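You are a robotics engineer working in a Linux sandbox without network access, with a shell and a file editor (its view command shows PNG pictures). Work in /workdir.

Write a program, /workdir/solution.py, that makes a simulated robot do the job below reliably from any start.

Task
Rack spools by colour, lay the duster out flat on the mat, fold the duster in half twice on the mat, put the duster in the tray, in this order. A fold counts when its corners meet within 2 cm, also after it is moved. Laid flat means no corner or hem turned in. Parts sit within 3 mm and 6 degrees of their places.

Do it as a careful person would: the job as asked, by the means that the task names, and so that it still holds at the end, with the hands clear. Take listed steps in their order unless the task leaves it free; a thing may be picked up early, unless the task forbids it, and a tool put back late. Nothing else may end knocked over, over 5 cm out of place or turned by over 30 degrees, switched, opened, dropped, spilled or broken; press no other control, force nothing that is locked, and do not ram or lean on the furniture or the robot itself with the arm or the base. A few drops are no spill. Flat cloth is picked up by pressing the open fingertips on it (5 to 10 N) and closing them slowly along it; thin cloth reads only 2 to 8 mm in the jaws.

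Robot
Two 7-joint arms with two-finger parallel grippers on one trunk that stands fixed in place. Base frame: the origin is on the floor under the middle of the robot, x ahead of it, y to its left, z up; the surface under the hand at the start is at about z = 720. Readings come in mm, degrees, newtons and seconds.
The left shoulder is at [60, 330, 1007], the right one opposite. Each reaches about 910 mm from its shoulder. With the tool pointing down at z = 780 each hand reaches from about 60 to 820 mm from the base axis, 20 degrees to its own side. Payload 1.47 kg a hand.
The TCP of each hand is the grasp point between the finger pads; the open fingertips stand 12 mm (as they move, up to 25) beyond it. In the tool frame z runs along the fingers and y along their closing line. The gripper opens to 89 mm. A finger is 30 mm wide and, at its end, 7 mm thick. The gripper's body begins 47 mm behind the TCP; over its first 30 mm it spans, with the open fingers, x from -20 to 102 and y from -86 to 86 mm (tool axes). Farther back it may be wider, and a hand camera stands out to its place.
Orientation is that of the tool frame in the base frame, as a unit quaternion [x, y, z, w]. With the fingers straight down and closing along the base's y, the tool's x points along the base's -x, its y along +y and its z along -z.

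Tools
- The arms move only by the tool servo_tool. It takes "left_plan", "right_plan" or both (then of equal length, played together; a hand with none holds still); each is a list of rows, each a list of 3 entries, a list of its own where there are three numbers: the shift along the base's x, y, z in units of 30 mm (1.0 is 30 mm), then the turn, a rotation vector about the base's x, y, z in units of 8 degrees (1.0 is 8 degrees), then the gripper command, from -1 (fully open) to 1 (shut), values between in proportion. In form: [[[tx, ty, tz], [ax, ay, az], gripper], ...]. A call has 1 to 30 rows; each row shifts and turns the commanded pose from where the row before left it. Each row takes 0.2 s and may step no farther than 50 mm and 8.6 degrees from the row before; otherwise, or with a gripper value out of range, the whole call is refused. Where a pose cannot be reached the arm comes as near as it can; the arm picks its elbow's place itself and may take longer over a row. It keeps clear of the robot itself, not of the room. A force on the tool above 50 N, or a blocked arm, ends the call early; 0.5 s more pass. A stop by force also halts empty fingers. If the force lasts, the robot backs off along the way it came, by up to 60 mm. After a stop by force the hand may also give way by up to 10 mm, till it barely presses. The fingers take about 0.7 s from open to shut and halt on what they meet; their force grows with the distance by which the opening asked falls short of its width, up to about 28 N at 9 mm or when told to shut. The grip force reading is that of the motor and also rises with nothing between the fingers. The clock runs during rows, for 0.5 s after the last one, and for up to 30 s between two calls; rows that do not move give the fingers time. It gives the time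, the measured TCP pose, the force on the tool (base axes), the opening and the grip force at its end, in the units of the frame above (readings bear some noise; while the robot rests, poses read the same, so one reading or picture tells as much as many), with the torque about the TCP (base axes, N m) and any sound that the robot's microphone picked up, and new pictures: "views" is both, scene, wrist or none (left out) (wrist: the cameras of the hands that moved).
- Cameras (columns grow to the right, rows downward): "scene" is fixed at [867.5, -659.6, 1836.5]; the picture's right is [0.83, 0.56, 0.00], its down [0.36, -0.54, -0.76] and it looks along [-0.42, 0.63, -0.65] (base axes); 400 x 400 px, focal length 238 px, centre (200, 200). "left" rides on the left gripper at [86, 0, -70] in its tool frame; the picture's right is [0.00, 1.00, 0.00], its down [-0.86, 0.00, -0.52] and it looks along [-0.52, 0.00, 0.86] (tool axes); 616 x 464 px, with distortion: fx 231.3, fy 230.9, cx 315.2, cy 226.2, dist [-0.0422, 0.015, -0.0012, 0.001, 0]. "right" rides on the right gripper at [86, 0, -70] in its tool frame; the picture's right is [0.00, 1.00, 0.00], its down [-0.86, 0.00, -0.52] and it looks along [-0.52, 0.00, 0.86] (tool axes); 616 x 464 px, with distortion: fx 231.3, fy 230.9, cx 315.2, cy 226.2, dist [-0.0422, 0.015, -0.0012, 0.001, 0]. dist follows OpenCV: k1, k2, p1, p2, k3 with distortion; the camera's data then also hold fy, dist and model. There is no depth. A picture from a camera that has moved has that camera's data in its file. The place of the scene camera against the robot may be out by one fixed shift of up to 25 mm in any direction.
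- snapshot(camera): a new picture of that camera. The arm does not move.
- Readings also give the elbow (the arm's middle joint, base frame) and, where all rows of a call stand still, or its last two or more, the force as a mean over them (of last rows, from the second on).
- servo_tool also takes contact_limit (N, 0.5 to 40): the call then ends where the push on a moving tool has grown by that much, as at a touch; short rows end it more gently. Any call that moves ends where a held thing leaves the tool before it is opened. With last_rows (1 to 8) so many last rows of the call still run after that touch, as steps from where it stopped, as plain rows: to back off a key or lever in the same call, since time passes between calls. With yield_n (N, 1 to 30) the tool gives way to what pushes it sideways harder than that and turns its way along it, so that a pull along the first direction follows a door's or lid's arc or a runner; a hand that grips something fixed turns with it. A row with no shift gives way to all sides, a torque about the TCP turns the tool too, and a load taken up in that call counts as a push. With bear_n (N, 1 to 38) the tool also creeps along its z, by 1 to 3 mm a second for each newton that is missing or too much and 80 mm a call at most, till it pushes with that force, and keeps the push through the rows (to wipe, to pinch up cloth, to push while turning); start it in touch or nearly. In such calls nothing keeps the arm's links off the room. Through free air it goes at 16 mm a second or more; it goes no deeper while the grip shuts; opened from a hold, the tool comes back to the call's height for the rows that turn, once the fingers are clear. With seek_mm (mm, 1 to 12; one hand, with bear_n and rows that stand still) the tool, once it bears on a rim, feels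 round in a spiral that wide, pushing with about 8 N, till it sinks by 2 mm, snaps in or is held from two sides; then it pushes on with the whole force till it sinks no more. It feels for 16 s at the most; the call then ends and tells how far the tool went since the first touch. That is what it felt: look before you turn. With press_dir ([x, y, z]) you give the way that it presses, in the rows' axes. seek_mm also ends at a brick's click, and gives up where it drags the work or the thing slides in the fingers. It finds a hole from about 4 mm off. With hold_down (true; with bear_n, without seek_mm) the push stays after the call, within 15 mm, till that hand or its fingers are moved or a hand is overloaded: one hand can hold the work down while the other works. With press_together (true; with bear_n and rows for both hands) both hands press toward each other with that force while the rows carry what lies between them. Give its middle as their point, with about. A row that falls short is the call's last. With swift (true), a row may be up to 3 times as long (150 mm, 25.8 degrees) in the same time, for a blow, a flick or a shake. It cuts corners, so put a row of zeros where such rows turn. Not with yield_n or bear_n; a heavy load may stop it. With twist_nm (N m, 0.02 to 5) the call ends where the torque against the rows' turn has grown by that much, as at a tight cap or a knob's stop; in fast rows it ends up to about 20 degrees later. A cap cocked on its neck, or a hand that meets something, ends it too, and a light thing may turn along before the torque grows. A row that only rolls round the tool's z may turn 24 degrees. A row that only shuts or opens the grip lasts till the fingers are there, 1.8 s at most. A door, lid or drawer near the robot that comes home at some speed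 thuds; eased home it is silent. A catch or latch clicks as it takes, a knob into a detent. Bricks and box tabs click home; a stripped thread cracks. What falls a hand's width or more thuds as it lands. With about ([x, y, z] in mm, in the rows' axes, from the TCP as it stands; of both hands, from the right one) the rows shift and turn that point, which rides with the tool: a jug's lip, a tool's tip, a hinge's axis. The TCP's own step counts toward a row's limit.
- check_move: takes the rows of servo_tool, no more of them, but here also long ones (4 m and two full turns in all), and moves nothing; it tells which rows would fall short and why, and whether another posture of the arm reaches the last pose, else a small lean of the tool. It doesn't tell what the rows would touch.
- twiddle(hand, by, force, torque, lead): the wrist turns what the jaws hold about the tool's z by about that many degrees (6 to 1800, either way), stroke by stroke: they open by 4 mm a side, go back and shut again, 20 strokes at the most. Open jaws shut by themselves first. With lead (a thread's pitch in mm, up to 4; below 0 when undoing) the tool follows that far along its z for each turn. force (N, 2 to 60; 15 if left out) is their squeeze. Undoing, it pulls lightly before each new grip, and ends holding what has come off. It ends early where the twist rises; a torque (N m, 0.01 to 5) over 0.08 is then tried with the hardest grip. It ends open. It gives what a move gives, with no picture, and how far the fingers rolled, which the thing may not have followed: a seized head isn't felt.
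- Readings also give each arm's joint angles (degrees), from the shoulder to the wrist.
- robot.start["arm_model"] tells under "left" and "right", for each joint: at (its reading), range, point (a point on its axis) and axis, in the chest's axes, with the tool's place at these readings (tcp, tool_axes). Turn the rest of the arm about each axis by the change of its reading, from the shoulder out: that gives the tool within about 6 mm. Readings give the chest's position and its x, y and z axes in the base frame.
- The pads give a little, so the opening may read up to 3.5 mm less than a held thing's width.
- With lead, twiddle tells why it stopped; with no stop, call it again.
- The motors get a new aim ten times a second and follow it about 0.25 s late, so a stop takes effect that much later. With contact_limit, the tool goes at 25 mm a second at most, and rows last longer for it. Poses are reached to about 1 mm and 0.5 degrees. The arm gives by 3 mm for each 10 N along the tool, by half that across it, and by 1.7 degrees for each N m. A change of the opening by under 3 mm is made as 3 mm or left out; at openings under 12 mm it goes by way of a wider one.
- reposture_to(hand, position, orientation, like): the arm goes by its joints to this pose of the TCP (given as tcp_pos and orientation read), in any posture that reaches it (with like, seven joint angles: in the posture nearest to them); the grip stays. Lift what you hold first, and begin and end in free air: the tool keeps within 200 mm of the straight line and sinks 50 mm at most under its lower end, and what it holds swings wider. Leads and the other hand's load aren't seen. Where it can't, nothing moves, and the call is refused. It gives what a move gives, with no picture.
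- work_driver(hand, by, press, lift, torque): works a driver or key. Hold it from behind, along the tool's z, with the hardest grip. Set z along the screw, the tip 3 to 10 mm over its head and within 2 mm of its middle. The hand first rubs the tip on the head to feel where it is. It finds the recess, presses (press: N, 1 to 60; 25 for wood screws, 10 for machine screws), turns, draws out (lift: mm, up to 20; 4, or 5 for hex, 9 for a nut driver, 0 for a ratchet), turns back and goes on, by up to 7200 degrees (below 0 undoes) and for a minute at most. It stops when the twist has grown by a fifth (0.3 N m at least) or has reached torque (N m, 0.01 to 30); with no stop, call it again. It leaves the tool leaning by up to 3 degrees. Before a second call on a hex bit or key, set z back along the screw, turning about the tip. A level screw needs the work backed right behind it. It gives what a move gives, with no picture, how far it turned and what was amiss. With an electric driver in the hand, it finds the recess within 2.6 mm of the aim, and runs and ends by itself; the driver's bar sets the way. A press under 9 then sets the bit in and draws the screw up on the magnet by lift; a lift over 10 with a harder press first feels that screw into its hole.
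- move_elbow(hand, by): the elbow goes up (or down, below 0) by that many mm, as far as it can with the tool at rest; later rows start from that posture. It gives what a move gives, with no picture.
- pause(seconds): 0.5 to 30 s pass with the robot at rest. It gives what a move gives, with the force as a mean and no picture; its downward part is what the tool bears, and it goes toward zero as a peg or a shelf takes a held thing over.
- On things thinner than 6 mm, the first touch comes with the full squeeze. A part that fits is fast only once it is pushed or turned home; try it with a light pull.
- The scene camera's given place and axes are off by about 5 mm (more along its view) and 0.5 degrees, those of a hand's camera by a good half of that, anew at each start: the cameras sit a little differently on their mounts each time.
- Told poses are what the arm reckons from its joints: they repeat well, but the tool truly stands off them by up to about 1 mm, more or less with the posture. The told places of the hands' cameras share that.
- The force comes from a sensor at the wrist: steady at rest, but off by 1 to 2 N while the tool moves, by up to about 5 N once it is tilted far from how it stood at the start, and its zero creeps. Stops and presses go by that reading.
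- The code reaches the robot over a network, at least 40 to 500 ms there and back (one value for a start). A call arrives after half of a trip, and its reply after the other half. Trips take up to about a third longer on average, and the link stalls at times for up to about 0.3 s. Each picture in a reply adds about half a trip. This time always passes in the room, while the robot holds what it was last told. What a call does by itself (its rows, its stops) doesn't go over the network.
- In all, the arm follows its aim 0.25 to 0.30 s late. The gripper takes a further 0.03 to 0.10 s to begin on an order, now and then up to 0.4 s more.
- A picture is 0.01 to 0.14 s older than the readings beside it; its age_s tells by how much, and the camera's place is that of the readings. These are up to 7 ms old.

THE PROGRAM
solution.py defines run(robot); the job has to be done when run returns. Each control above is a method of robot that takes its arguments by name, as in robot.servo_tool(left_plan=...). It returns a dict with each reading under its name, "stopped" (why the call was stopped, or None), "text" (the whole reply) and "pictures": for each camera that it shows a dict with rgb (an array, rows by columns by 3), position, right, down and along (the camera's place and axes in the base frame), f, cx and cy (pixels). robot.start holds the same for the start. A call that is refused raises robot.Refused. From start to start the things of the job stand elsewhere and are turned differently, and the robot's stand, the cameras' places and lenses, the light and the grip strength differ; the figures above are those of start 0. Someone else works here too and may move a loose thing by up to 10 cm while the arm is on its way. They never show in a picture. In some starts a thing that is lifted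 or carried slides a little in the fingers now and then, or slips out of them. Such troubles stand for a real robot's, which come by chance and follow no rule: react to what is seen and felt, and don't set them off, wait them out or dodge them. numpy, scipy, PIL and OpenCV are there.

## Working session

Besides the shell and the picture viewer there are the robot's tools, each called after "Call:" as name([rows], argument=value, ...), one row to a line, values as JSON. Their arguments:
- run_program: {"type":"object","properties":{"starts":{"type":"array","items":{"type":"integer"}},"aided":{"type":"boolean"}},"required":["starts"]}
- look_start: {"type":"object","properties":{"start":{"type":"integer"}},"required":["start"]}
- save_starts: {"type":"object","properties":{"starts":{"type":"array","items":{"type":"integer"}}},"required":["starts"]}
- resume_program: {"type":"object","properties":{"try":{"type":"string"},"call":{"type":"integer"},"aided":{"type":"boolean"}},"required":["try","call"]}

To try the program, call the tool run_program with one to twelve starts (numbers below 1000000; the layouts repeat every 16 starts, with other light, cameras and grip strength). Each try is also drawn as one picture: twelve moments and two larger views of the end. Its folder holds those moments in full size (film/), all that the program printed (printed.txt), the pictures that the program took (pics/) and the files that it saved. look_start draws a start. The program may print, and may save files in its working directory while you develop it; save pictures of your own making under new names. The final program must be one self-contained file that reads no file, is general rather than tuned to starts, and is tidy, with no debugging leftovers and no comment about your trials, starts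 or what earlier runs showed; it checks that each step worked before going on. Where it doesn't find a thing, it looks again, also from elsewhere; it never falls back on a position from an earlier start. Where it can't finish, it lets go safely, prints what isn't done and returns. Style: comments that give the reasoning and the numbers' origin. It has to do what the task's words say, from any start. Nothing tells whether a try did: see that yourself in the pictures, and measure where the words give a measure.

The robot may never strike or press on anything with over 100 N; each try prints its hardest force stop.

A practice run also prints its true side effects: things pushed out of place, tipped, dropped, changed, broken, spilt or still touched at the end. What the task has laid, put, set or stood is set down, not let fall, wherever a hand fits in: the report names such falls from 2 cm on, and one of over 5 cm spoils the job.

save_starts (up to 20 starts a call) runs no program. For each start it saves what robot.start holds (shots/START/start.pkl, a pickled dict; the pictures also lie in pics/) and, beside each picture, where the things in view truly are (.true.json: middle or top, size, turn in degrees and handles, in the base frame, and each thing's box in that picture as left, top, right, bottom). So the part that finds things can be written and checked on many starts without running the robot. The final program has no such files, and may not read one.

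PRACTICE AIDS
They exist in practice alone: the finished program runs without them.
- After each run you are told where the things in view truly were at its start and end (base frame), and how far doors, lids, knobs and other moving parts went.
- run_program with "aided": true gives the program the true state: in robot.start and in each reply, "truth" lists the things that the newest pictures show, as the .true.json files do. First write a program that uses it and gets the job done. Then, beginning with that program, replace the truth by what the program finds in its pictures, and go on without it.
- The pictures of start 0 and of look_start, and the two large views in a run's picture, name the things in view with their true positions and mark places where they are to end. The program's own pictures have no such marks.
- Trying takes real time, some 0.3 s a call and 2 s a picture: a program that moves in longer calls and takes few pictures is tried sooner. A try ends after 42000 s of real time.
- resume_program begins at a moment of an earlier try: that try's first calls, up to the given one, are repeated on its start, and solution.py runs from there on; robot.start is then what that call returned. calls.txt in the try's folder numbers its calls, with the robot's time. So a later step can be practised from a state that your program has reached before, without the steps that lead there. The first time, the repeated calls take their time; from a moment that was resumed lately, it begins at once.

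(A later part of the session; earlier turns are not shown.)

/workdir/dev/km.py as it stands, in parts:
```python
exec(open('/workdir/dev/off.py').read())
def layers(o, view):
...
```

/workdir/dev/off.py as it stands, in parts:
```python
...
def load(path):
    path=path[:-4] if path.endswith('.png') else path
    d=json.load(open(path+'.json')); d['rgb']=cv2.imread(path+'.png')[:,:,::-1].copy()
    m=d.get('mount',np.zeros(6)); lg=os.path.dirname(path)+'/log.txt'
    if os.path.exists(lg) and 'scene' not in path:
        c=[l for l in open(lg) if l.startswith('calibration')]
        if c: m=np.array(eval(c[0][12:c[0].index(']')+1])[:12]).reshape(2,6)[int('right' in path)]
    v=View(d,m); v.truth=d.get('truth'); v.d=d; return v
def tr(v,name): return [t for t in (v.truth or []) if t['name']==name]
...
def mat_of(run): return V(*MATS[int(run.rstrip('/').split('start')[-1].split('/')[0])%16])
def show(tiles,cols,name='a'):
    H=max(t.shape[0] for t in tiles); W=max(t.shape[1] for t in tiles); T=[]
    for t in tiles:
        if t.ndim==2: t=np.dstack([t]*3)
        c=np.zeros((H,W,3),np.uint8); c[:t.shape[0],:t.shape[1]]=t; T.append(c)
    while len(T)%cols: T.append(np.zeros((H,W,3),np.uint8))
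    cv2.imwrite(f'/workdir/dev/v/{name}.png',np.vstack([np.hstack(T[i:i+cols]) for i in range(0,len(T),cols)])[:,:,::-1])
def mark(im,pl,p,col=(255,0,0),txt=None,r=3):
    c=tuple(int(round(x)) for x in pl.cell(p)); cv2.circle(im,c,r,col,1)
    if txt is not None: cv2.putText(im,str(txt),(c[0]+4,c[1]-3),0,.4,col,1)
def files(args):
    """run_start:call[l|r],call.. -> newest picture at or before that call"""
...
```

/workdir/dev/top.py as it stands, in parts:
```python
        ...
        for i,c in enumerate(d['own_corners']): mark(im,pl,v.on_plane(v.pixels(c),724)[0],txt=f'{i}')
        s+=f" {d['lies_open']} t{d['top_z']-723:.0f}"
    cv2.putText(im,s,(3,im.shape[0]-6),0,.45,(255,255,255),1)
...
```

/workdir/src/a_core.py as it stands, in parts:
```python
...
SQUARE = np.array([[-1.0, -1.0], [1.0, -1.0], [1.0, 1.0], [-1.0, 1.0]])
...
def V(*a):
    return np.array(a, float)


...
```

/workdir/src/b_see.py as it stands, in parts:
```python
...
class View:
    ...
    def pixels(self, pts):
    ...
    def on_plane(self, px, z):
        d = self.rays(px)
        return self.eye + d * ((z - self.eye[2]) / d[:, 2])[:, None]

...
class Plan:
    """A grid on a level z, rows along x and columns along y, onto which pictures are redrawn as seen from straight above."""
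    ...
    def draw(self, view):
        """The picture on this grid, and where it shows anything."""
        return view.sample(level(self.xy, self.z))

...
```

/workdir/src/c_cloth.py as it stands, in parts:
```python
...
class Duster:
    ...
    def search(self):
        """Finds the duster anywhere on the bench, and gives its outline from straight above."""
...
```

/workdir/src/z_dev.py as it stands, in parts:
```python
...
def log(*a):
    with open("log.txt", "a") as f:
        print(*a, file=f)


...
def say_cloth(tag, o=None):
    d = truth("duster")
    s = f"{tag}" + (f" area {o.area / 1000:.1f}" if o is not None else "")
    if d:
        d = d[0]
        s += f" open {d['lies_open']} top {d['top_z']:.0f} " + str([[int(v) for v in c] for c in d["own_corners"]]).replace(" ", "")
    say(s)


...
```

Call:
run_program(starts=[0,1,2,3,4,5,6,7,8,10,11,14], aided=true)

```text
start 0: the program ran to its end; ended at 560 s after 236 calls; force stops 0; side effects: none; picture: runs/087_start0/film.png
truly, at the start (base frame, mm): spool middle [555.0, -374.0, 746.0], turned -101.0 degrees; spool middle [434.0, -334.0, 746.0], turned -98.0 degrees; spool middle [573.0, -455.0, 746.0], turned 7.0 degrees; spool middle [548.0, -297.0, 746.0], turned 128.0 degrees; spool middle [487.0, -427.0, 746.0], turned 179.0 degrees; spool middle [679.0, -333.0, 746.0], turned 95.0 degrees; duster middle [516.0, 349.0, 737.0], its own corners [[547.0, 467.0, 721.0], [516.0, 372.0, 720.0], [438.0, 277.0, 721.0], [550.0, 338.0, 721.0]], 26% lying open; mat top [600.0, 25.0, 723.0], turned -90.0 degrees; duster tray top [730.0, 350.0, 724.0], turned -90.0 degrees; spool rack middle [605.0, -205.0, 749.0], turned -90.0 degrees
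truly, at the end (base frame, mm): spool middle [555.0, -374.0, 746.0], turned -101.0 degrees; spool middle [434.0, -334.0, 746.0], turned -98.0 degrees; spool middle [573.0, -455.0, 746.0], turned 7.0 degrees; spool middle [548.0, -297.0, 746.0], turned 128.0 degrees; spool middle [487.0, -427.0, 746.0], turned 179.0 degrees; spool middle [679.0, -333.0, 746.0], turned 95.0 degrees; duster middle [601.0, 51.0, 724.0], its own corners [[748.0, 190.0, 724.0], [452.0, 190.0, 724.0], [453.0, -87.0, 724.0], [750.0, -82.0, 727.0]], 99% lying open; mat top [600.0, 25.0, 723.0], turned -90.0 degrees; duster tray top [730.0, 350.0, 724.0], turned -90.0 degrees; spool rack middle [605.0, -205.0, 749.0], turned -90.0 degrees; tray middle [730.0, 350.0, 731.0], turned -90.0 degrees

start 1: the program ran to its end; ended at 503 s after 217 calls; force stops 0; side effects: none; picture: runs/087_start1/film.png
truly, at the start (base frame, mm): spool middle [497.0, -447.0, 746.0], turned 165.0 degrees; spool middle [385.0, -355.0, 746.0], turned -16.0 degrees; spool middle [783.0, -370.0, 746.0], turned -13.0 degrees; spool middle [495.0, -372.0, 746.0], turned -16.0 degrees; spool middle [385.0, -494.0, 746.0], turned 31.0 degrees; spool middle [656.0, -367.0, 746.0], turned 25.0 degrees; duster middle [410.0, 348.0, 737.0], its own corners [[468.0, 441.0, 721.0], [402.0, 365.0, 721.0], [420.0, 306.0, 767.0], [471.0, 401.0, 721.0]], 31% lying open; mat top [550.0, -25.0, 723.0], turned -90.0 degrees; duster tray top [680.0, 300.0, 724.0], turned -90.0 degrees; spool rack middle [555.0, -255.0, 749.0], turned -90.0 degrees; tray middle [680.0, 300.0, 731.0], turned -90.0 degrees
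truly, at the end (base frame, mm): spool middle [497.0, -447.0, 746.0], turned 165.0 degrees; spool middle [385.0, -355.0, 746.0], turned -16.0 degrees; spool middle [783.0, -370.0, 746.0], turned -13.0 degrees; spool middle [495.0, -372.0, 746.0], turned -16.0 degrees; spool middle [385.0, -494.0, 746.0], turned 31.0 degrees; spool middle [656.0, -367.0, 746.0], turned 25.0 degrees; duster middle [565.0, 17.0, 726.0], its own corners [[426.0, -68.0, 724.0], [699.0, -117.0, 724.0], [708.0, 153.0, 727.0], [413.0, 145.0, 733.0]], 89% lying open; mat top [550.0, -25.0, 723.0], turned -90.0 degrees; duster tray top [680.0, 300.0, 724.0], turned -90.0 degrees; spool rack middle [555.0, -255.0, 749.0], turned -90.0 degrees; tray middle [680.0, 300.0, 731.0], turned -90.0 degrees

start 2: the program ran to its end; ended at 568 s after 219 calls; force stops 0; side effects: none; picture: runs/087_start2/film.png
truly, at the start (base frame, mm): spool middle [562.0, -565.0, 746.0], turned 124.0 degrees; spool middle [540.0, -404.0, 746.0], turned 77.0 degrees; spool middle [751.0, -514.0, 746.0], turned 25.0 degrees; spool middle [634.0, -402.0, 746.0], turned 117.0 degrees; spool middle [551.0, -484.0, 746.0], turned 31.0 degrees; spool middle [758.0, -404.0, 746.0], turned -158.0 degrees; duster middle [507.0, 302.0, 739.0], its own corners [[547.0, 394.0, 721.0], [494.0, 308.0, 721.0], [549.0, 285.0, 727.0], [549.0, 359.0, 721.0]], 28% lying open; mat top [650.0, -75.0, 723.0], turned -90.0 degrees; duster tray top [780.0, 250.0, 724.0], turned -90.0 degrees
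truly, at the end (base frame, mm): spool middle [562.0, -565.0, 746.0], turned 124.0 degrees; spool middle [540.0, -404.0, 746.0], turned 77.0 degrees; spool middle [751.0, -514.0, 746.0], turned 25.0 degrees; spool middle [634.0, -402.0, 746.0], turned 117.0 degrees; spool middle [551.0, -484.0, 746.0], turned 31.0 degrees; spool middle [758.0, -404.0, 746.0], turned -158.0 degrees; duster middle [546.0, -29.0, 727.0], its own corners [[508.0, 141.0, 721.0], [642.0, -29.0, 724.0], [537.0, -232.0, 724.0], [673.0, -16.0, 739.0]], 45% lying open; mat top [650.0, -75.0, 723.0], turned -90.0 degrees; duster tray top [780.0, 250.0, 724.0], turned -90.0 degrees; tray middle [780.0, 250.0, 731.0], turned -90.0 degrees; spool rack middle [655.0, -305.0, 749.0], turned -90.0 degrees

start 3: the program ran to its end; ended at 537 s after 245 calls; force stops 0; side effects: none; picture: runs/087_start3/film.png
truly, at the start (base frame, mm): spool middle [563.0, -403.0, 746.0], turned -93.0 degrees; spool middle [347.0, -368.0, 746.0], turned 15.0 degrees; spool middle [748.0, -323.0, 746.0], turned -6.0 degrees; spool middle [472.0, -347.0, 746.0], turned -165.0 degrees; spool middle [420.0, -489.0, 746.0], turned -128.0 degrees; spool middle [665.0, -339.0, 746.0], turned 116.0 degrees; duster middle [406.0, 361.0, 737.0], its own corners [[440.0, 469.0, 721.0], [406.0, 383.0, 720.0], [395.0, 326.0, 755.0], [460.0, 416.0, 721.0]], 24% lying open; mat top [500.0, -25.0, 723.0], turned -90.0 degrees; duster tray top [630.0, 300.0, 724.0], turned -90.0 degrees; tray middle [630.0, 300.0, 731.0], turned -90.0 degrees; blue shorts middle [504.0, -798.0, 740.0], its own corners (two of the hem, then the upper outer ends) [[566.0, -874.0, 751.0], [466.0, -805.0, 721.0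], [569.0, -786.0, 722.0], [542.0, -893.0, 730.0]], the middle of its top edge [614.0, -854.0, 723.0], 25% lying open
truly, at the end (base frame, mm): spool middle [563.0, -403.0, 746.0], turned -93.0 degrees; spool middle [347.0, -368.0, 746.0], turned 15.0 degrees; spool middle [748.0, -323.0, 746.0], turned -6.0 degrees; spool middle [472.0, -347.0, 746.0], turned -165.0 degrees; spool middle [420.0, -489.0, 746.0], turned -128.0 degrees; spool middle [665.0, -339.0, 746.0], turned 116.0 degrees; duster middle [520.0, -5.0, 724.0], its own corners [[655.0, 144.0, 726.0], [358.0, 120.0, 724.0], [390.0, -157.0, 724.0], [679.0, -129.0, 728.0]], 100% lying open; mat top [500.0, -25.0, 723.0], turned -90.0 degrees; duster tray top [630.0, 300.0, 724.0], turned -90.0 degrees; spool rack middle [505.0, -255.0, 749.0], turned -90.0 degrees; tray middle [630.0, 300.0, 731.0], turned -90.0 degrees

start 4: the program ran to its end; ended at 507 s after 211 calls; force stops 0; side effects: none; picture: runs/087_start4/film.png
truly, at the start (base frame, mm): spool middle [510.0, -461.0, 746.0], turned 159.0 degrees; spool middle [386.0, -313.0, 746.0], turned -1.0 degrees; spool middle [672.0, -303.0, 746.0], turned -86.0 degrees; spool middle [484.0, -289.0, 746.0], turned 120.0 degrees; spool middle [366.0, -381.0, 746.0], turned 179.0 degrees; spool middle [589.0, -316.0, 746.0], turned 19.0 degrees; duster middle [408.0, 374.0, 735.0], its own corners [[455.0, 475.0, 721.0], [380.0, 384.0, 721.0], [398.0, 354.0, 762.0], [457.0, 437.0, 721.0]], 29% lying open; mat top [500.0, 25.0, 723.0], turned -90.0 degrees; duster tray top [630.0, 350.0, 724.0], turned -90.0 degrees; spool rack middle [505.0, -205.0, 749.0], turned -90.0 degrees; tray middle [630.0, 350.0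, 731.0], turned -90.0 degrees
truly, at the end (base frame, mm): spool middle [510.0, -461.0, 746.0], turned 159.0 degrees; spool middle [386.0, -313.0, 746.0], turned -1.0 degrees; spool middle [672.0, -303.0, 746.0], turned -86.0 degrees; spool middle [484.0, -289.0, 746.0], turned 120.0 degrees; spool middle [366.0, -381.0, 746.0], turned 179.0 degrees; spool middle [589.0, -316.0, 746.0], turned 19.0 degrees; duster middle [498.0, 59.0, 726.0], its own corners [[616.0, 190.0, 724.0], [349.0, 196.0, 724.0], [378.0, -46.0, 732.0], [651.0, -76.0, 724.0]], 92% lying open; mat top [500.0, 25.0, 723.0], turned -90.0 degrees; duster tray top [630.0, 350.0, 724.0], turned -90.0 degrees; spool rack middle [505.0, -205.0, 749.0], turned -90.0 degrees; tray middle [630.0, 350.0, 731.0], turned -90.0 degrees

start 5: the program ran to its end; ended at 431 s after 198 calls; force stops 0; side effects: none; picture: runs/087_start5/film.png
truly, at the start (base frame, mm): spool middle [522.0, -315.0, 746.0], turned -111.0 degrees; spool middle [424.0, -279.0, 746.0], turned -122.0 degrees; spool middle [685.0, -358.0, 746.0], turned -49.0 degrees; spool middle [543.0, -240.0, 746.0], turned 153.0 degrees; spool middle [435.0, -370.0, 746.0], turned -135.0 degrees; spool middle [701.0, -268.0, 746.0], turned 61.0 degrees; duster middle [481.0, 428.0, 734.0], its own corners [[506.0, 545.0, 721.0], [475.0, 458.0, 720.0], [448.0, 404.0, 741.0], [557.0, 490.0, 721.0]], 31% lying open; mat top [600.0, 75.0, 723.0], turned -90.0 degrees; duster tray top [730.0, 400.0, 724.0], turned -90.0 degrees; spool rack middle [605.0, -155.0, 749.0], turned -90.0 degrees
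truly, at the end (base frame, mm): spool middle [522.0, -315.0, 746.0], turned -111.0 degrees; spool middle [424.0, -279.0, 746.0], turned -122.0 degrees; spool middle [685.0, -358.0, 746.0], turned -49.0 degrees; spool middle [543.0, -240.0, 746.0], turned 153.0 degrees; spool middle [435.0, -370.0, 746.0], turned -135.0 degrees; spool middle [701.0, -268.0, 746.0], turned 61.0 degrees; duster middle [620.0, 109.0, 725.0], its own corners [[772.0, 242.0, 729.0], [492.0, 229.0, 724.0], [477.0, -25.0, 724.0], [749.0, -30.0, 730.0]], 95% lying open; mat top [600.0, 75.0, 723.0], turned -90.0 degrees; duster tray top [730.0, 400.0, 724.0], turned -90.0 degrees; spool rack middle [605.0, -155.0, 749.0], turned -90.0 degrees; tray middle [730.0, 400.0, 731.0], turned -90.0 degrees

start 6: the program ran to its end; ended at 413 s after 200 calls; force stops 0; side effects: none; picture: runs/087_start6/film.png
truly, at the start (base frame, mm): spool middle [538.0, -297.0, 746.0], turned 76.0 degrees; spool middle [386.0, -131.0, 746.0], turned 117.0 degrees; spool middle [701.0, -138.0, 746.0], turned -4.0 degrees; spool middle [538.0, -93.0, 746.0], turned -4.0 degrees; spool middle [434.0, -238.0, 746.0], turned 172.0 degrees; spool middle [615.0, -104.0, 746.0], turned -5.0 degrees; duster middle [411.0, 517.0, 736.0], its own corners [[448.0, 635.0, 721.0], [405.0, 545.0, 721.0], [372.0, 500.0, 722.0], [468.0, 520.0, 721.0]], 27% lying open; mat top [550.0, 225.0, 723.0], turned -90.0 degrees; duster tray top [680.0, 550.0, 724.0], turned -90.0 degrees; spool rack middle [555.0, -5.0, 749.0], turned -90.0 degrees; tray middle [680.0, 550.0, 731.0], turned -90.0 degrees
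truly, at the end (base frame, mm): spool middle [538.0, -297.0, 746.0], turned 76.0 degrees; spool middle [386.0, -131.0, 746.0], turned 117.0 degrees; spool middle [701.0, -138.0, 746.0], turned -4.0 degrees; spool middle [538.0, -93.0, 746.0], turned -4.0 degrees; spool middle [434.0, -238.0, 746.0], turned 172.0 degrees; spool middle [615.0, -104.0, 746.0], turned -5.0 degrees; duster middle [552.0, 253.0, 724.0], its own corners [[691.0, 401.0, 728.0], [394.0, 381.0, 724.0], [416.0, 103.0, 724.0], [689.0, 138.0, 724.0]], 99% lying open; mat top [550.0, 225.0, 723.0], turned -90.0 degrees; duster tray top [680.0, 550.0, 724.0], turned -90.0 degrees; spool rack middle [555.0, -5.0, 749.0], turned -90.0 degrees; tray middle [680.0, 550.0, 731.0], turned -90.0 degrees

start 7: the program ran to its end; ended at 442 s after 210 calls; force stops 1, the hardest at 54 N; side effects: none; picture: runs/087_start7/film.png
truly, at the start (base frame, mm): spool middle [483.0, -452.0, 746.0], turned 108.0 degrees; spool middle [353.0, -293.0, 746.0], turned 57.0 degrees; spool middle [713.0, -294.0, 746.0], turned 6.0 degrees; spool middle [509.0, -341.0, 746.0], turned 80.0 degrees; spool middle [339.0, -384.0, 746.0], turned -34.0 degrees; spool middle [633.0, -335.0, 746.0], turned -97.0 degrees; duster middle [392.0, 336.0, 736.0], its own corners [[381.0, 451.0, 721.0], [368.0, 342.0, 721.0], [392.0, 291.0, 771.0], [406.0, 389.0, 721.0]], 31% lying open; mat top [500.0, 25.0, 723.0], turned -90.0 degrees; duster tray top [630.0, 350.0, 724.0], turned -90.0 degrees; spool rack middle [505.0, -205.0, 749.0], turned -90.0 degrees; tray middle [630.0, 350.0, 731.0], turned -90.0 degrees
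truly, at the end (base frame, mm): spool middle [483.0, -452.0, 746.0], turned 108.0 degrees; spool middle [353.0, -293.0, 746.0], turned 57.0 degrees; spool middle [713.0, -294.0, 746.0], turned 6.0 degrees; spool middle [509.0, -341.0, 746.0], turned 80.0 degrees; spool middle [339.0, -384.0, 746.0], turned -34.0 degrees; spool middle [633.0, -335.0, 746.0], turned -97.0 degrees; duster middle [509.0, 47.0, 724.0], its own corners [[638.0, 196.0, 730.0], [366.0, 139.0, 724.0], [379.0, -99.0, 724.0], [670.0, -75.0, 732.0]], 97% lying open; mat top [500.0, 25.0, 723.0], turned -90.0 degrees; duster tray top [630.0, 350.0, 724.0], turned -90.0 degrees; spool rack middle [505.0, -205.0, 749.0], turned -90.0 degrees; tray middle [630.0, 350.0, 731.0], turned -90.0 degrees

start 8: the program ran to its end; ended at 429 s after 200 calls; force stops 0; side effects: none; picture: runs/087_start8/film.png
truly, at the start (base frame, mm): spool middle [644.0, -417.0, 746.0], turned -157.0 degrees; spool middle [454.0, -283.0, 746.0], turned 86.0 degrees; spool middle [756.0, -411.0, 746.0], turned -52.0 degrees; spool middle [586.0, -322.0, 746.0], turned -12.0 degrees; spool middle [454.0, -362.0, 746.0], turned -89.0 degrees; spool middle [745.0, -305.0, 746.0], turned 12.0 degrees; duster middle [458.0, 367.0, 737.0], its own corners [[512.0, 455.0, 721.0], [474.0, 385.0, 721.0], [469.0, 346.0, 742.0], [512.0, 395.0, 721.0]], 29% lying open; mat top [600.0, 25.0, 723.0], turned -90.0 degrees; duster tray top [730.0, 350.0, 724.0], turned -90.0 degrees; spool rack middle [605.0, -205.0, 749.0], turned -90.0 degrees; tray middle [730.0, 350.0, 731.0], turned -90.0 degrees
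truly, at the end (base frame, mm): spool middle [644.0, -417.0, 746.0], turned -157.0 degrees; spool middle [454.0, -283.0, 746.0], turned 86.0 degrees; spool middle [756.0, -411.0, 746.0], turned -52.0 degrees; spool middle [586.0, -322.0, 746.0], turned -12.0 degrees; spool middle [454.0, -362.0, 746.0], turned -89.0 degrees; spool middle [745.0, -305.0, 746.0], turned 12.0 degrees; duster middle [614.0, 53.0, 724.0], its own corners [[753.0, 194.0, 728.0], [461.0, 186.0, 724.0], [476.0, -87.0, 724.0], [731.0, -71.0, 724.0]], 96% lying open; mat top [600.0, 25.0, 723.0], turned -90.0 degrees; duster tray top [730.0, 350.0, 724.0], turned -90.0 degrees; spool rack middle [605.0, -205.0, 749.0], turned -90.0 degrees; tray middle [730.0, 350.0, 731.0], turned -90.0 degrees

start 10: the program ran to its end; ended at 415 s after 177 calls; force stops 0; side effects: none; picture: runs/087_start10/film.png
truly, at the start (base frame, mm): spool middle [609.0, -655.0, 746.0], turned 136.0 degrees; spool middle [555.0, -522.0, 746.0], turned 24.0 degrees; spool middle [749.0, -522.0, 746.0], turned -54.0 degrees; spool middle [621.0, -441.0, 746.0], turned -47.0 degrees; spool middle [431.0, -492.0, 746.0], turned 68.0 degrees; spool middle [746.0, -436.0, 746.0], turned -6.0 degrees; duster middle [477.0, 170.0, 737.0], its own corners [[490.0, 282.0, 721.0], [451.0, 180.0, 721.0], [462.0, 145.0, 766.0], [538.0, 214.0, 721.0]], 27% lying open; mat top [600.0, -125.0, 723.0], turned -90.0 degrees; duster tray top [730.0, 200.0, 724.0], turned -90.0 degrees; spool rack middle [605.0, -355.0, 749.0], turned -90.0 degrees; tray middle [730.0, 200.0, 731.0], turned -90.0 degrees
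truly, at the end (base frame, mm): spool middle [609.0, -655.0, 746.0], turned 136.0 degrees; spool middle [555.0, -522.0, 746.0], turned 24.0 degrees; spool middle [749.0, -522.0, 746.0], turned -54.0 degrees; spool middle [621.0, -441.0, 746.0], turned -47.0 degrees; spool middle [431.0, -492.0, 746.0], turned 68.0 degrees; spool middle [746.0, -436.0, 746.0], turned -6.0 degrees; duster middle [586.0, -89.0, 725.0], its own corners [[731.0, 47.0, 731.0], [435.0, 47.0, 724.0], [443.0, -232.0, 724.0], [688.0, -210.0, 731.0]], 94% lying open; mat top [600.0, -125.0, 723.0], turned -90.0 degrees; duster tray top [730.0, 200.0, 724.0], turned -90.0 degrees; spool rack middle [605.0, -355.0, 749.0], turned -90.0 degrees; tray middle [730.0, 200.0, 731.0], turned -90.0 degrees

start 11: the program ran to its end; ended at 718 s after 278 calls; force stops 0; side effects: none; picture: runs/087_start11/film.png
truly, at the start (base frame, mm): spool middle [610.0, -389.0, 746.0], turned -89.0 degrees; spool middle [414.0, -291.0, 746.0], turned -18.0 degrees; spool middle [787.0, -328.0, 746.0], turned 146.0 degrees; spool middle [569.0, -296.0, 746.0], turned -144.0 degrees; spool middle [489.0, -465.0, 746.0], turned -87.0 degrees; spool middle [681.0, -312.0, 746.0], turned 56.0 degrees; duster middle [410.0, 350.0, 736.0], its own corners [[454.0, 450.0, 721.0], [416.0, 365.0, 721.0], [423.0, 323.0, 723.0], [474.0, 393.0, 722.0]], 30% lying open; mat top [550.0, 25.0, 723.0], turned -90.0 degrees; duster tray top [680.0, 350.0, 724.0], turned -90.0 degrees; blue shorts middle [554.0, -748.0, 740.0], its own corners (two of the hem, then the upper outer ends) [[616.0, -824.0, 751.0], [516.0, -755.0, 721.0], [619.0, -736.0, 722.0], [592.0, -843.0, 730.0]], the middle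 of its top edge [664.0, -804.0, 723.0], 25% lying open; tray middle [680.0, 350.0, 731.0], turned -90.0 degrees
truly, at the end (base frame, mm): spool middle [610.0, -389.0, 746.0], turned -89.0 degrees; spool middle [414.0, -291.0, 746.0], turned -18.0 degrees; spool middle [787.0, -328.0, 746.0], turned 146.0 degrees; spool middle [569.0, -296.0, 746.0], turned -144.0 degrees; spool middle [489.0, -465.0, 746.0], turned -87.0 degrees; spool middle [681.0, -312.0, 746.0], turned 56.0 degrees; duster middle [558.0, 70.0, 725.0], its own corners [[703.0, 201.0, 726.0], [405.0, 199.0, 724.0], [420.0, -78.0, 727.0], [711.0, -44.0, 730.0]], 98% lying open; mat top [550.0, 25.0, 723.0], turned -90.0 degrees; duster tray top [680.0, 350.0, 724.0], turned -90.0 degrees; spool rack middle [555.0, -205.0, 749.0], turned -90.0 degrees; tray middle [680.0, 350.0, 731.0], turned -90.0 degrees

start 14: the program ran to its end; ended at 439 s after 192 calls; force stops 0; side effects: none; picture: runs/087_start14/film.png
truly, at the start (base frame, mm): spool middle [627.0, -548.0, 746.0], turned 79.0 degrees; spool middle [446.0, -415.0, 746.0], turned 162.0 degrees; spool middle [702.0, -487.0, 746.0], turned 165.0 degrees; spool middle [541.0, -431.0, 746.0], turned -19.0 degrees; spool middle [522.0, -529.0, 746.0], turned -68.0 degrees; spool middle [669.0, -396.0, 746.0], turned 56.0 degrees; duster middle [467.0, 296.0, 738.0], its own corners [[511.0, 394.0, 721.0], [449.0, 295.0, 721.0], [495.0, 272.0, 721.0], [494.0, 350.0, 722.0]], 27% lying open; mat top [600.0, -75.0, 723.0], turned -90.0 degrees; duster tray top [730.0, 250.0, 724.0], turned -90.0 degrees; spool rack middle [605.0, -305.0, 749.0], turned -90.0 degrees
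truly, at the end (base frame, mm): spool middle [627.0, -548.0, 746.0], turned 79.0 degrees; spool middle [446.0, -415.0, 746.0], turned 162.0 degrees; spool middle [702.0, -487.0, 746.0], turned 165.0 degrees; spool middle [541.0, -431.0, 746.0], turned -19.0 degrees; spool middle [522.0, -529.0, 746.0], turned -68.0 degrees; spool middle [669.0, -396.0, 746.0], turned 56.0 degrees; duster middle [624.0, -42.0, 724.0], its own corners [[772.0, 90.0, 724.0], [481.0, 95.0, 735.0], [477.0, -175.0, 724.0], [756.0, -164.0, 730.0]], 99% lying open; mat top [600.0, -75.0, 723.0], turned -90.0 degrees; duster tray top [730.0, 250.0, 724.0], turned -90.0 degrees; spool rack middle [605.0, -305.0, 749.0], turned -90.0 degrees; tray middle [730.0, 250.0, 731.0], turned -90.0 degrees
```

```bash
cd /workdir; python3 dev/sm.py 087 | cut -c1-330; grep -h joints runs/087_start{0,3,2}/log.txt | head -12
```

```text
== 0:
  @10 .26 g2.1 len371 g2.8 span394 tri@42 adv54 g1.0 g1.0 g2.1 @77=.83/f34 p02 @84=.87/f40 p13 @91=.92/f44 p02 @98=.97/f10 p13 @105=1.0/f4 FLAT
  @111 1.0 * relay g0.3 g2.8 g2.4 @139=.87/f29 p13 @146=.94/f17 p02 @153=.96/f18 p13 @160=1.0/f3 FLAT
  @166 1.0 * relay g2.4 g0.7 g2.1 @194=.9/f15 p13 @201=.94/f11 p02 @208=.96/f9 p13 @215=.98/f6 p02 @222=.99/f6 p13 @229=1.0/f4 p03 @236=.99/f2 FLAT
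== 1:
  @10 .31 g2.0 len352 !33 stopped in row 2 (right hand): the held thing left the t g2.0 span389 tri@44 adv8 adv52 g0.0 g1.6 !72 stopped in row 15 (right hand): the held thing left the X(stopped in row 15 (right hand): )
  @83 .2 g4.3 len237 g2.0 len362 g2.0 span398 tri@130 adv45 adv59 g1.2 g3.1 @168=.78/f44 p13 @175=.83/f76 p02 @182=.85/f74 p13 @189=.86/f53 p02 @196=.87/f51 p13 @203=.87/f57 p02 @210=.88/f50 p13 @217=.89/f57 X(duster does not come flat)
== 2:
  @9 .28 g2.9 len380 g2.6 span396 tri@41 adv42 adv64 g0.0 g1.9 @78=.83/f40 p13 @85=.92/f13 p02 @92=.94/f11 p13 @99=.96/f6 p02 @106=.97/f6 p13 @113=.98/f4 p03 @120=.99/f3 FLAT
  @125 .99 * relay g3.2 g1.6 !136 stopped in row 4 (right hand): the held thing left the X(stopped in row 4 (right hand): h)
  @146 .61 ~151 L 10 5 ~152 L 4 4 ~158 L 8 8 g1.9 ~160 L 7 7 len317 g4.5 span339 len332 g3.2 len349 g2.6 span367 tri@211 ~216 R 16 -9 X(a hand has no room for its move)
== 3:
  @10 .24 g2.0 len379 g2.8 span397 tri@43 adv33 adv64 g0.0 g2.0 @81=.92/f14 p13 @88=.98/f2 FLAT
  @94 .98 * relay g2.5 g1.1 g2.5 @122=.86/f37 p13 @129=.98/f42 p02 @136=.98/f42 p02 @143=.99/f45 p13 @150=1.0/f8 p02 @157=1.0/f8 p13 @164=1.0/f8 p02 @171=1.0/f7 X(duster does not come flat)
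  @177 1.0 * relay g2.0 g0.0 g0.0 g3.9 @210=.89/f20 p13 @217=.95/f10 p02 @224=.95/f10 p13 @231=.96/f8 p02 @238=.98/f5 p13 @245=1.0/f4 FLAT
== 4:
  @10 .29 g2.0 len360 g2.7 span392 tri@42 adv26 adv35 adv31 g0.0 g2.4 !75 stopped in row 17 (right hand): the held thing left the X(duster slipped)
  @85 .2 g8.0 len335 g2.4 span395 tri@118 adv12 adv21 adv40 g0.0 g2.0 @162=.71/f42 p02 @169=.71/f32 p13 @176=.83/f33 p02 @183=.81/f23 p13 @190=.89/f24 p02 @197=.87/f19 p02 @204=.86/f22 p13 @211=.92/f20 X(duster does not come flat)
== 5:
  @9 .31 g2.5 len374 g2.5 span392 tri@41 adv57 g1.5 g2.0 @71=.8/f57 p13 @78=.86/f44 p02 @85=.89/f26 p13 @92=.9/f28 p02 @99=.91/f26 p13 @106=.94/f28 p02 @113=.94/f27 p13 @120=.86/f25 X(duster does not come flat)
  @126 .86 * relay g2.0 g8.5 @149=.79/f54 p13 @156=.82/f51 p02 @163=.86/f54 p13 @170=.87/f56 p02 @177=.88/f50 p13 @184=.92/f58 p02 @191=.89/f56 p13 @198=.95/f59 X(duster does not come flat)
== 6:
  @9 .27 g2.0 len379 g2.4 span394 tri@41 adv38 adv55 g2.0 @73=.79/f58 p02 @80=.85/f52 p13 @87=.96/f48 p02 @94=.98/f34 p13 @101=.99/f13 p02 @108=1.0/f14 p13 @115=1.0/f14 p02 @122=1.0/f14 X(duster does not come flat)
  @128 1.0 * relay g2.0 g2.0 @151=.9/f30 p13 @158=.96/f11 p02 @165=.97/f10 p13 @172=.98/f11 p02 @179=.99/f12 p13 @186=.99/f12 p02 @193=.99/f11 p13 @200=.99/f14 X(duster does not come flat)
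== 7:
  @9 .31 g2.0 len374 g2.6 span392 tri@42 adv63 g0.0 g2.3 @73=.87/f65 p13 !76 stopped in row 5 (right hand): the force on the tool pas @80=.87/f64 p02 @87=.9/f62 p13 @94=.96/f53 p02 @101=.96/f13 p13 @108=.97/f14 p02 @115=.97/f15 p13 @122=.98/f14 X(duster does not come flat)
  @128 .98 * relay g2.0 g0.0 g1.3 g4.3 @161=.89/f32 p13 @168=.96/f22 p02 ~173 R 16 6 @175=.96/f22 p13 @182=.97/f17 p02 @189=.97/f17 p13 @196=.97/f14 p02 @203=.97/f14 p13 @210=.97/f14 X(duster does not come flat)
== 8:
  @10 .29 g2.0 len348 g2.5 span393 tri@42 adv35 adv50 g0.0 g2.5 @80=.84/f21 p02 @87=.88/f21 p13 @94=.96/f19 p02 @101=.95/f23 p13 @108=.98/f22 p02 @115=.94/f8 p13 @122=1.0/f4 FLAT
  @128 1.0 * relay g2.0 g2.0 @151=.91/f23 p13 @158=.96/f9 p02 @165=.98/f6 p13 @172=.96/f15 p02 @179=.97/f18 p13 @186=.97/f15 p02 @193=.97/f18 p13 @200=.96/f15 X(duster does not come flat)
== 10:
  @9 .27 g2.0 len359 g2.0 span396 tri@41 adv54 g0.0 g2.8 @73=.92/f16 p13 @80=.98/f6 p02 @87=.99/f5 p13 @94=.99/f5 FLAT
  @100 .99 * relay g2.8 g1.2 g2.0 @128=.85/f34 p13 @135=.86/f20 p02 @142=.88/f18 p13 @149=.93/f24 p02 @156=.93/f18 p13 @163=.96/f14 p02 @170=.94/f14 p13 @177=.94/f21 X(duster does not come flat)
== 11:
  @9 .3 g2.0 len340 g10.4 span367 len375 g12.4 len368 !64 stopped in row 2 (right hand): the held thing left the t g2.3 span388 tri@75 ~80 R 24 5 ~81 R 7 7 adv41 adv46 g0.7 g2.0 @113=.94/f14 p13 @120=.98/f46 p02 @127=1.0/f4 FLAT
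  @133 1.0 * relay g2.3 g0.0 g1.6 !150 stopped in row 6 (right hand): the held thing left the @161=.37/f102 X(duster does not come flat)
  @166 .37 g2.0 len376 g2.3 span390 tri@199 ~204 R 19 1 ~205 R 2 2 adv51 g0.0 g2.3 @229=.87/f27 p02 @236=.89/f52 p13 @243=.93/f49 p02 @250=.94/f50 p13 @257=.98/f47 p02 @264=.98/f51 p13 @271=.98/f48 p02 @278=.98/f50 X(duster does not come flat)
== 14:
  @10 .27 g2.0 len367 g2.0 span390 tri@42 adv52 g0.3 g0.0 g3.1 @77=.94/f12 p13 @84=1.0/f4 FLAT
  @90 1.0 * relay g2.0 g0.0 g0.0 g1.7 !111 stopped in row 3 (left hand): the held thing left the t X(stopped in row 3 (left hand): he)
  @119 .94 * relay g2.7 g2.4 @143=.89/f38 p13 @150=.98/f16 p02 @157=.89/f12 p13 @164=1.0/f9 p02 @171=.99/f9 p13 @178=1.0/f11 p02 @185=1.0/f10 p13 @192=.99/f10 X(duster does not come flat)
   joints [41, -32, -15, 148, -73, 29, 122] [146, 46, -109, 136, 19, 18, 68]
   joints [41, -45, -9, 160, -72, 34, 126] [159, 54, -112, 146, 20, 20, 74]
   joints [30, -31, -6, 149, -67, 24, 122] [69, -19, -24, 135, -74, 44, 141]
   joints [31, -44, -2, 160, -66, 28, 125] [69, -26, -16, 145, -75, 50, 149]
   joints [20, -32, 2, 150, -61, 20, 117] [34, -18, 7, 136, -65, 35, 134]
   joints [24, -45, 4, 161, -60, 24, 119] [38, -26, 10, 146, -66, 38, 141]
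   joints [-7, -34, 33, 148, -32, 13, 92] [58, -24, -19, 140, -75, 39, 133]
   joints [25, -47, 19, 149, -6, 54, 79] [70, -41, -13, 145, -37, 64, 115]
   joints [55, -27, -19, 143, -76, 37, 132] [29, -24, 4, 142, -65, 28, 124]
   joints [69, -45, -14, 147, -37, 65, 114] [50, -40, 2, 146, -24, 58, 102]
   joints [35, -26, -3, 144, -68, 29, 131] [14, -25, 18, 142, -57, 24, 120]
   joints [54, -44, -4, 148, -28, 60, 109] [40, -41, 10, 147, -17, 56, 96]
```

```bash
cd /workdir && cat > /tmp/an.py <<'P'
import glob,re,numpy as np,sys
for run in sys.argv[1:]:
  for d in sorted(glob.glob(f'runs/{run}_start*'),key=lambda d:int(d.split('start')[-1])):
    out=''
    lastg=[]
    for l in open(d+'/log.txt'):
        m=re.match(r'\[(\d+) t=\d+\] (.*)',l)
        if not m: continue
        n,t=m.groups()
        if t.startswith('found'): out+=' |'; lastg=[]
        if t.startswith('pinch w4') and '| l ' in t or t.startswith('pinch w5') and '| l ' in t: lastg.append(re.findall(r' g([\d.]+)',t)[0])
        if t.startswith('trail') and '[[' in t:
            c=np.array(eval(t[t.index('[['):])); 
            i=np.argmax(c[:,1]); j=np.argmin(c[:,1])
            out+=f' g{",".join(lastg)}:c{i}{j}'; lastg=[]
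        if t.startswith('tip'): out+=' '+t.split('length ')[1]
        if t.startswith('span'): out+='/'+t.split()[1]
        if t.startswith('LOOK smooth 0') and '[[' in t:
            c=np.array(eval(t[t.index('[['):])); 
            out+=f' [FL={np.argmax(c[:,0]+c[:,1])} {re.search(r"open ([0-9.]+)",t).group(1)}]'
        if t.startswith('FLAT'): out+=' FLAT'
    print(run,d.split('start')[-1],out)
P
python3 /tmp/an.py 085 086 087
```

```text
085 32  | g3.2:c20 303/361 g:c20 334/344 g:c20 329 g12.4:c02 338/368 g:c02 333/372 g:c02 332 | g2.4:c20 339/374 g:c20 368/389 | g2.4:c20 373/389 | g2.7:c02 364/394
085 33  | g2.0:c02 374/394 | g8.2:c02 357/387 | g2.6:c02 368/398 | g2.3:c02 374/396
085 34  | g2.5:c02 364/391 [FL=0 0.94] FLAT
085 35  | | g2.1:c02 361/395 [FL=0 0.98] FLAT | g2.3:c02 310 g10.8:c20 306/334 g:c20 312/345 g:c20 318 g2.1:c02 363/381 [FL=0 0.95] | [FL=0 0.94]
085 36  | g2.7:c02 326/387 [FL=0 0.91] FLAT | g3.1:c02 202 g2.7:c21 249 g2.4:c13 304/340 g:c13 309 | g0.0,2.4:c31 335/382 | g2.4:c31 320/356 g:c31 328/357 g:c31 332 g0.0,2.0:c13 335/371 g:c13 343/377 g:c13 343
085 37  | g2.0:c02 367/391 [FL=0 0.89] FLAT
085 38  | g2.0:c02 360/395 | g2.9:c20 369/382 | g2.4:c02 370/384 | g2.0:c02 375/389
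085 39  | g1.7:c02 368/392 | g2.0:c02 377/395 [FL=0 0.86] | [FL=0 0.94] | g2.3:c20 379/395
085 40  | g3.2:c20 286 g3.2:c02 367/392 [FL=0 0.86] FLAT
085 41  | g1.9:c02 349/396 [FL=0 0.97] FLAT
085 42  | g2.0:c02 374/390 | g4.0:c20 293 g2.8:c02 358/382 [FL=0 0.88] FLAT
085 43  | g1.4,11.9:c31 237 g0.0,1.1,2.5:c13 328/364 g:c13 334/367 g:c13 336 g0.0,2.2:c31 330/363 g:c31 342/376 | g9.4:c13 316/344 g:c13 317/354 g:c13 320 g6.1:c31 355/376 g:c31 362/376 g:c31 364 | g1.1,2.9:c31 324/338 g:c31 314/349 g:c31 322 g2.5:c13 349/373 g:c13 353/380 [FL=1 0.78] | [FL=1 0.89]
086 0  | g2.1:c02 379/400 [FL=0 0.96] FLAT | [FL=0 0.97] FLAT | [FL=0 0.96] FLAT | [FL=0 0.98] FLAT
086 1  | g2.0:c02 373/388 [FL=0 0.93] | g0.4,2.3:c31 352/378 [FL=3 0.92] FLAT
086 2  | g2.6:c02 358/364 g:c02 381 g1.9:c20 372/390 [FL=2 0.92] FLAT | [FL=2 0.9] | g2.6:c02 348/392
086 3  | g2.5:c02 379/399 [FL=0 0.92] | g2.0:c20 377/394 [FL=2 0.93]
086 4  | g2.0:c02 382/396 [FL=0 0.95] FLAT | [FL=0 0.92] | g2.7:c02 364/393 [FL=0 0.83]
086 5  | g2.0:c02 382/395 [FL=0 0.89] | g2.0:c02 346/399
086 6  | g2.0:c02 367/395 | g2.0:c20 326/381 | g2.4:c02 377/391 [FL=0 0.95]
086 7  | g2.0:c02 382/394 [FL=0 0.94] FLAT | [FL=0 0.9] FLAT | [FL=0 0.93] FLAT | [FL=0 0.91] FLAT
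086 8  | g2.0:c02 377/394 [FL=0 0.94] FLAT | [FL=0 0.97] FLAT | [FL=0 0.92] | g2.0:c02 314/333 g:c02 351 g2.5:c20 366/390 [FL=2 0.88] FLAT
086 10  | g1.6:c02 385/402 [FL=3 0.37] | g2.0:c20 324/362 g:c20 342 g2.0:c02 361/384 [FL=0 0.73]
086 11  | g2.3:c02 355/362 g:c02 385 g2.0:c20 360/386 [FL=2 0.94] FLAT | [FL=2 0.92]
086 14  | g2.0:c02 373/394 [FL=0 0.93] FLAT | [FL=0 0.9] | g2.7:c20 372/392 [FL=2 0.74]
087 0  | g2.1:c02 371/394 [FL=0 0.83] FLAT | [FL=0 0.87] FLAT | [FL=0 0.9] FLAT
087 1  | g2.0:c02 352/389 | g4.3:c02 237 g2.0:c20 362/398 [FL=2 0.78]
087 2  | g2.9:c02 380/396 [FL=0 0.83] FLAT | | g1.9:c20 317/339 g:c20 332 g3.2:c02 349/367
087 3  | g2.0:c02 379/397 [FL=0 0.92] FLAT | [FL=0 0.86] | [FL=0 0.89] FLAT
087 4  | g2.0:c02 360/392 | g8.0:c02 335/395 [FL=0 0.71]
087 5  | g2.5:c02 374/392 [FL=0 0.8] | [FL=0 0.79]
087 6  | g2.0:c02 379/394 [FL=0 0.79] | [FL=0 0.9]
087 7  | g2.0:c02 374/392 [FL=0 0.87] | [FL=0 0.89]
087 8  | g2.0:c02 348/393 [FL=0 0.84] FLAT | [FL=0 0.91]
087 10  | g2.0:c02 359/396 [FL=0 0.92] FLAT | [FL=0 0.85]
087 11  | g2.0:c02 340/367 g:c02 375 g12.4:c20 368/388 [FL=2 0.94] FLAT | [FL=2 0.37] | g2.0:c02 376/390 [FL=0 0.87]
087 14  | g2.0:c02 367/390 [FL=0 0.94] FLAT | | [FL=0 0.89]
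```

```bash
cd /workdir && cat dev/off.py | head -60; cat > dev/cr.py <<'P'
exec(open('/workdir/dev/off.py').read())
# cr.py cols corner(0..3 = NR,FR,FL,NL) files : close-up of one corner of the laid duster
cols,k=int(sys.argv[1]),int(sys.argv[2])
T=[]
for f in files(sys.argv[3:]):
    v=load(f); d=tr(v,'duster'); m=mat_of(os.path.dirname(f))
    pl=Plan(m+V(0,28)+SQUARE[k]*100,80,724,0.7); im=pl.draw(v)[0]
    s=os.path.dirname(f).split('start')[-1]+' '+os.path.basename(f)[1:4]
    if d:
        d=d[0]
        for i,c in enumerate(d['own_corners']): mark(im,pl,v.on_plane(v.pixels(c),724)[0],txt=f'{i} {c[2]-723:.0f}')
        s+=f" {d['lies_open']} t{d['top_z']-723:.0f}"
    cv2.putText(im,s,(3,im.shape[0]-6),0,.45,(255,255,255),1)
    T.append(im)
show(T,cols)
P
python3 dev/cr.py 6 1 086s2:139r,146r 086s4:104r,111r 086s5:66r,73r 086s8:140r,147r 086s14:111r,118r 086s3:161r,168r 086s7:141r,148r 086s4:67r,74r 086s2:104r,111r 086s11:104r,111r 086s0:67r,74r 086s0:140r,147r
```

```text
import json,pickle,glob,os,sys
for f in ['a_core.py','b_see.py']+sorted(os.path.basename(x) for x in glob.glob('/workdir/src/[cde]_*.py')): exec(open('/workdir/src/'+f).read())
def say(*a,**k): pass
def log(*a): pass
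def say_cloth(*a,**k): pass
def load(path):
    path=path[:-4] if path.endswith('.png') else path
    d=json.load(open(path+'.json')); d['rgb']=cv2.imread(path+'.png')[:,:,::-1].copy()
    m=d.get('mount',np.zeros(6)); lg=os.path.dirname(path)+'/log.txt'
    if os.path.exists(lg) and 'scene' not in path:
        c=[l for l in open(lg) if l.startswith('calibration')]
        if c: m=np.array(eval(c[0][12:c[0].index(']')+1])[:12]).reshape(2,6)[int('right' in path)]
    v=View(d,m); v.truth=d.get('truth'); v.d=d; return v
def tr(v,name): return [t for t in (v.truth or []) if t['name']==name]
MATS=[(600,25),(550,-25),(650,-75),(500,-25),(500,25),(600,75),(550,225),(500,25),(600,25),(600,-25),(600,-125),(550,25),(600,-25),(550,75),(600,-75),(500,-25)]
def mat_of(run): return V(*MATS[int(run.rstrip('/').split('start')[-1].split('/')[0])%16])
def show(tiles,cols,name='a'):
    H=max(t.shape[0] for t in tiles); W=max(t.shape[1] for t in tiles); T=[]
    for t in tiles:
        if t.ndim==2: t=np.dstack([t]*3)
        c=np.zeros((H,W,3),np.uint8); c[:t.shape[0],:t.shape[1]]=t; T.append(c)
    while len(T)%cols: T.append(np.zeros((H,W,3),np.uint8))
    cv2.imwrite(f'/workdir/dev/v/{name}.png',np.vstack([np.hstack(T[i:i+cols]) for i in range(0,len(T),cols)])[:,:,::-1])
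def mark(im,pl,p,col=(255,0,0),txt=None,r=3):
    c=tuple(int(round(x)) for x in pl.cell(p)); cv2.circle(im,c,r,col,1)
    if txt is not None: cv2.putText(im,str(txt),(c[0]+4,c[1]-3),0,.4,col,1)
def files(args):
    """run_start:call[l|r],call.. -> newest picture at or before that call"""
    out=[]
    for a in args:
        if ':' not in a: out.append(a); continue
        r,cs=a.split(':'); r='/workdir/runs/'+r.replace('s','_start')
        for c in cs.split(','):
            cam={'r':'right','l':'left','s':'scene'}.get(c[-1],'left'); n=int(c.rstrip('lrs'))
            out.append([f for f in sorted(glob.glob(f'{r}/p*_{cam}.png')) if int(os.path.basename(f)[1:4])<=n][-1])
    return out
```

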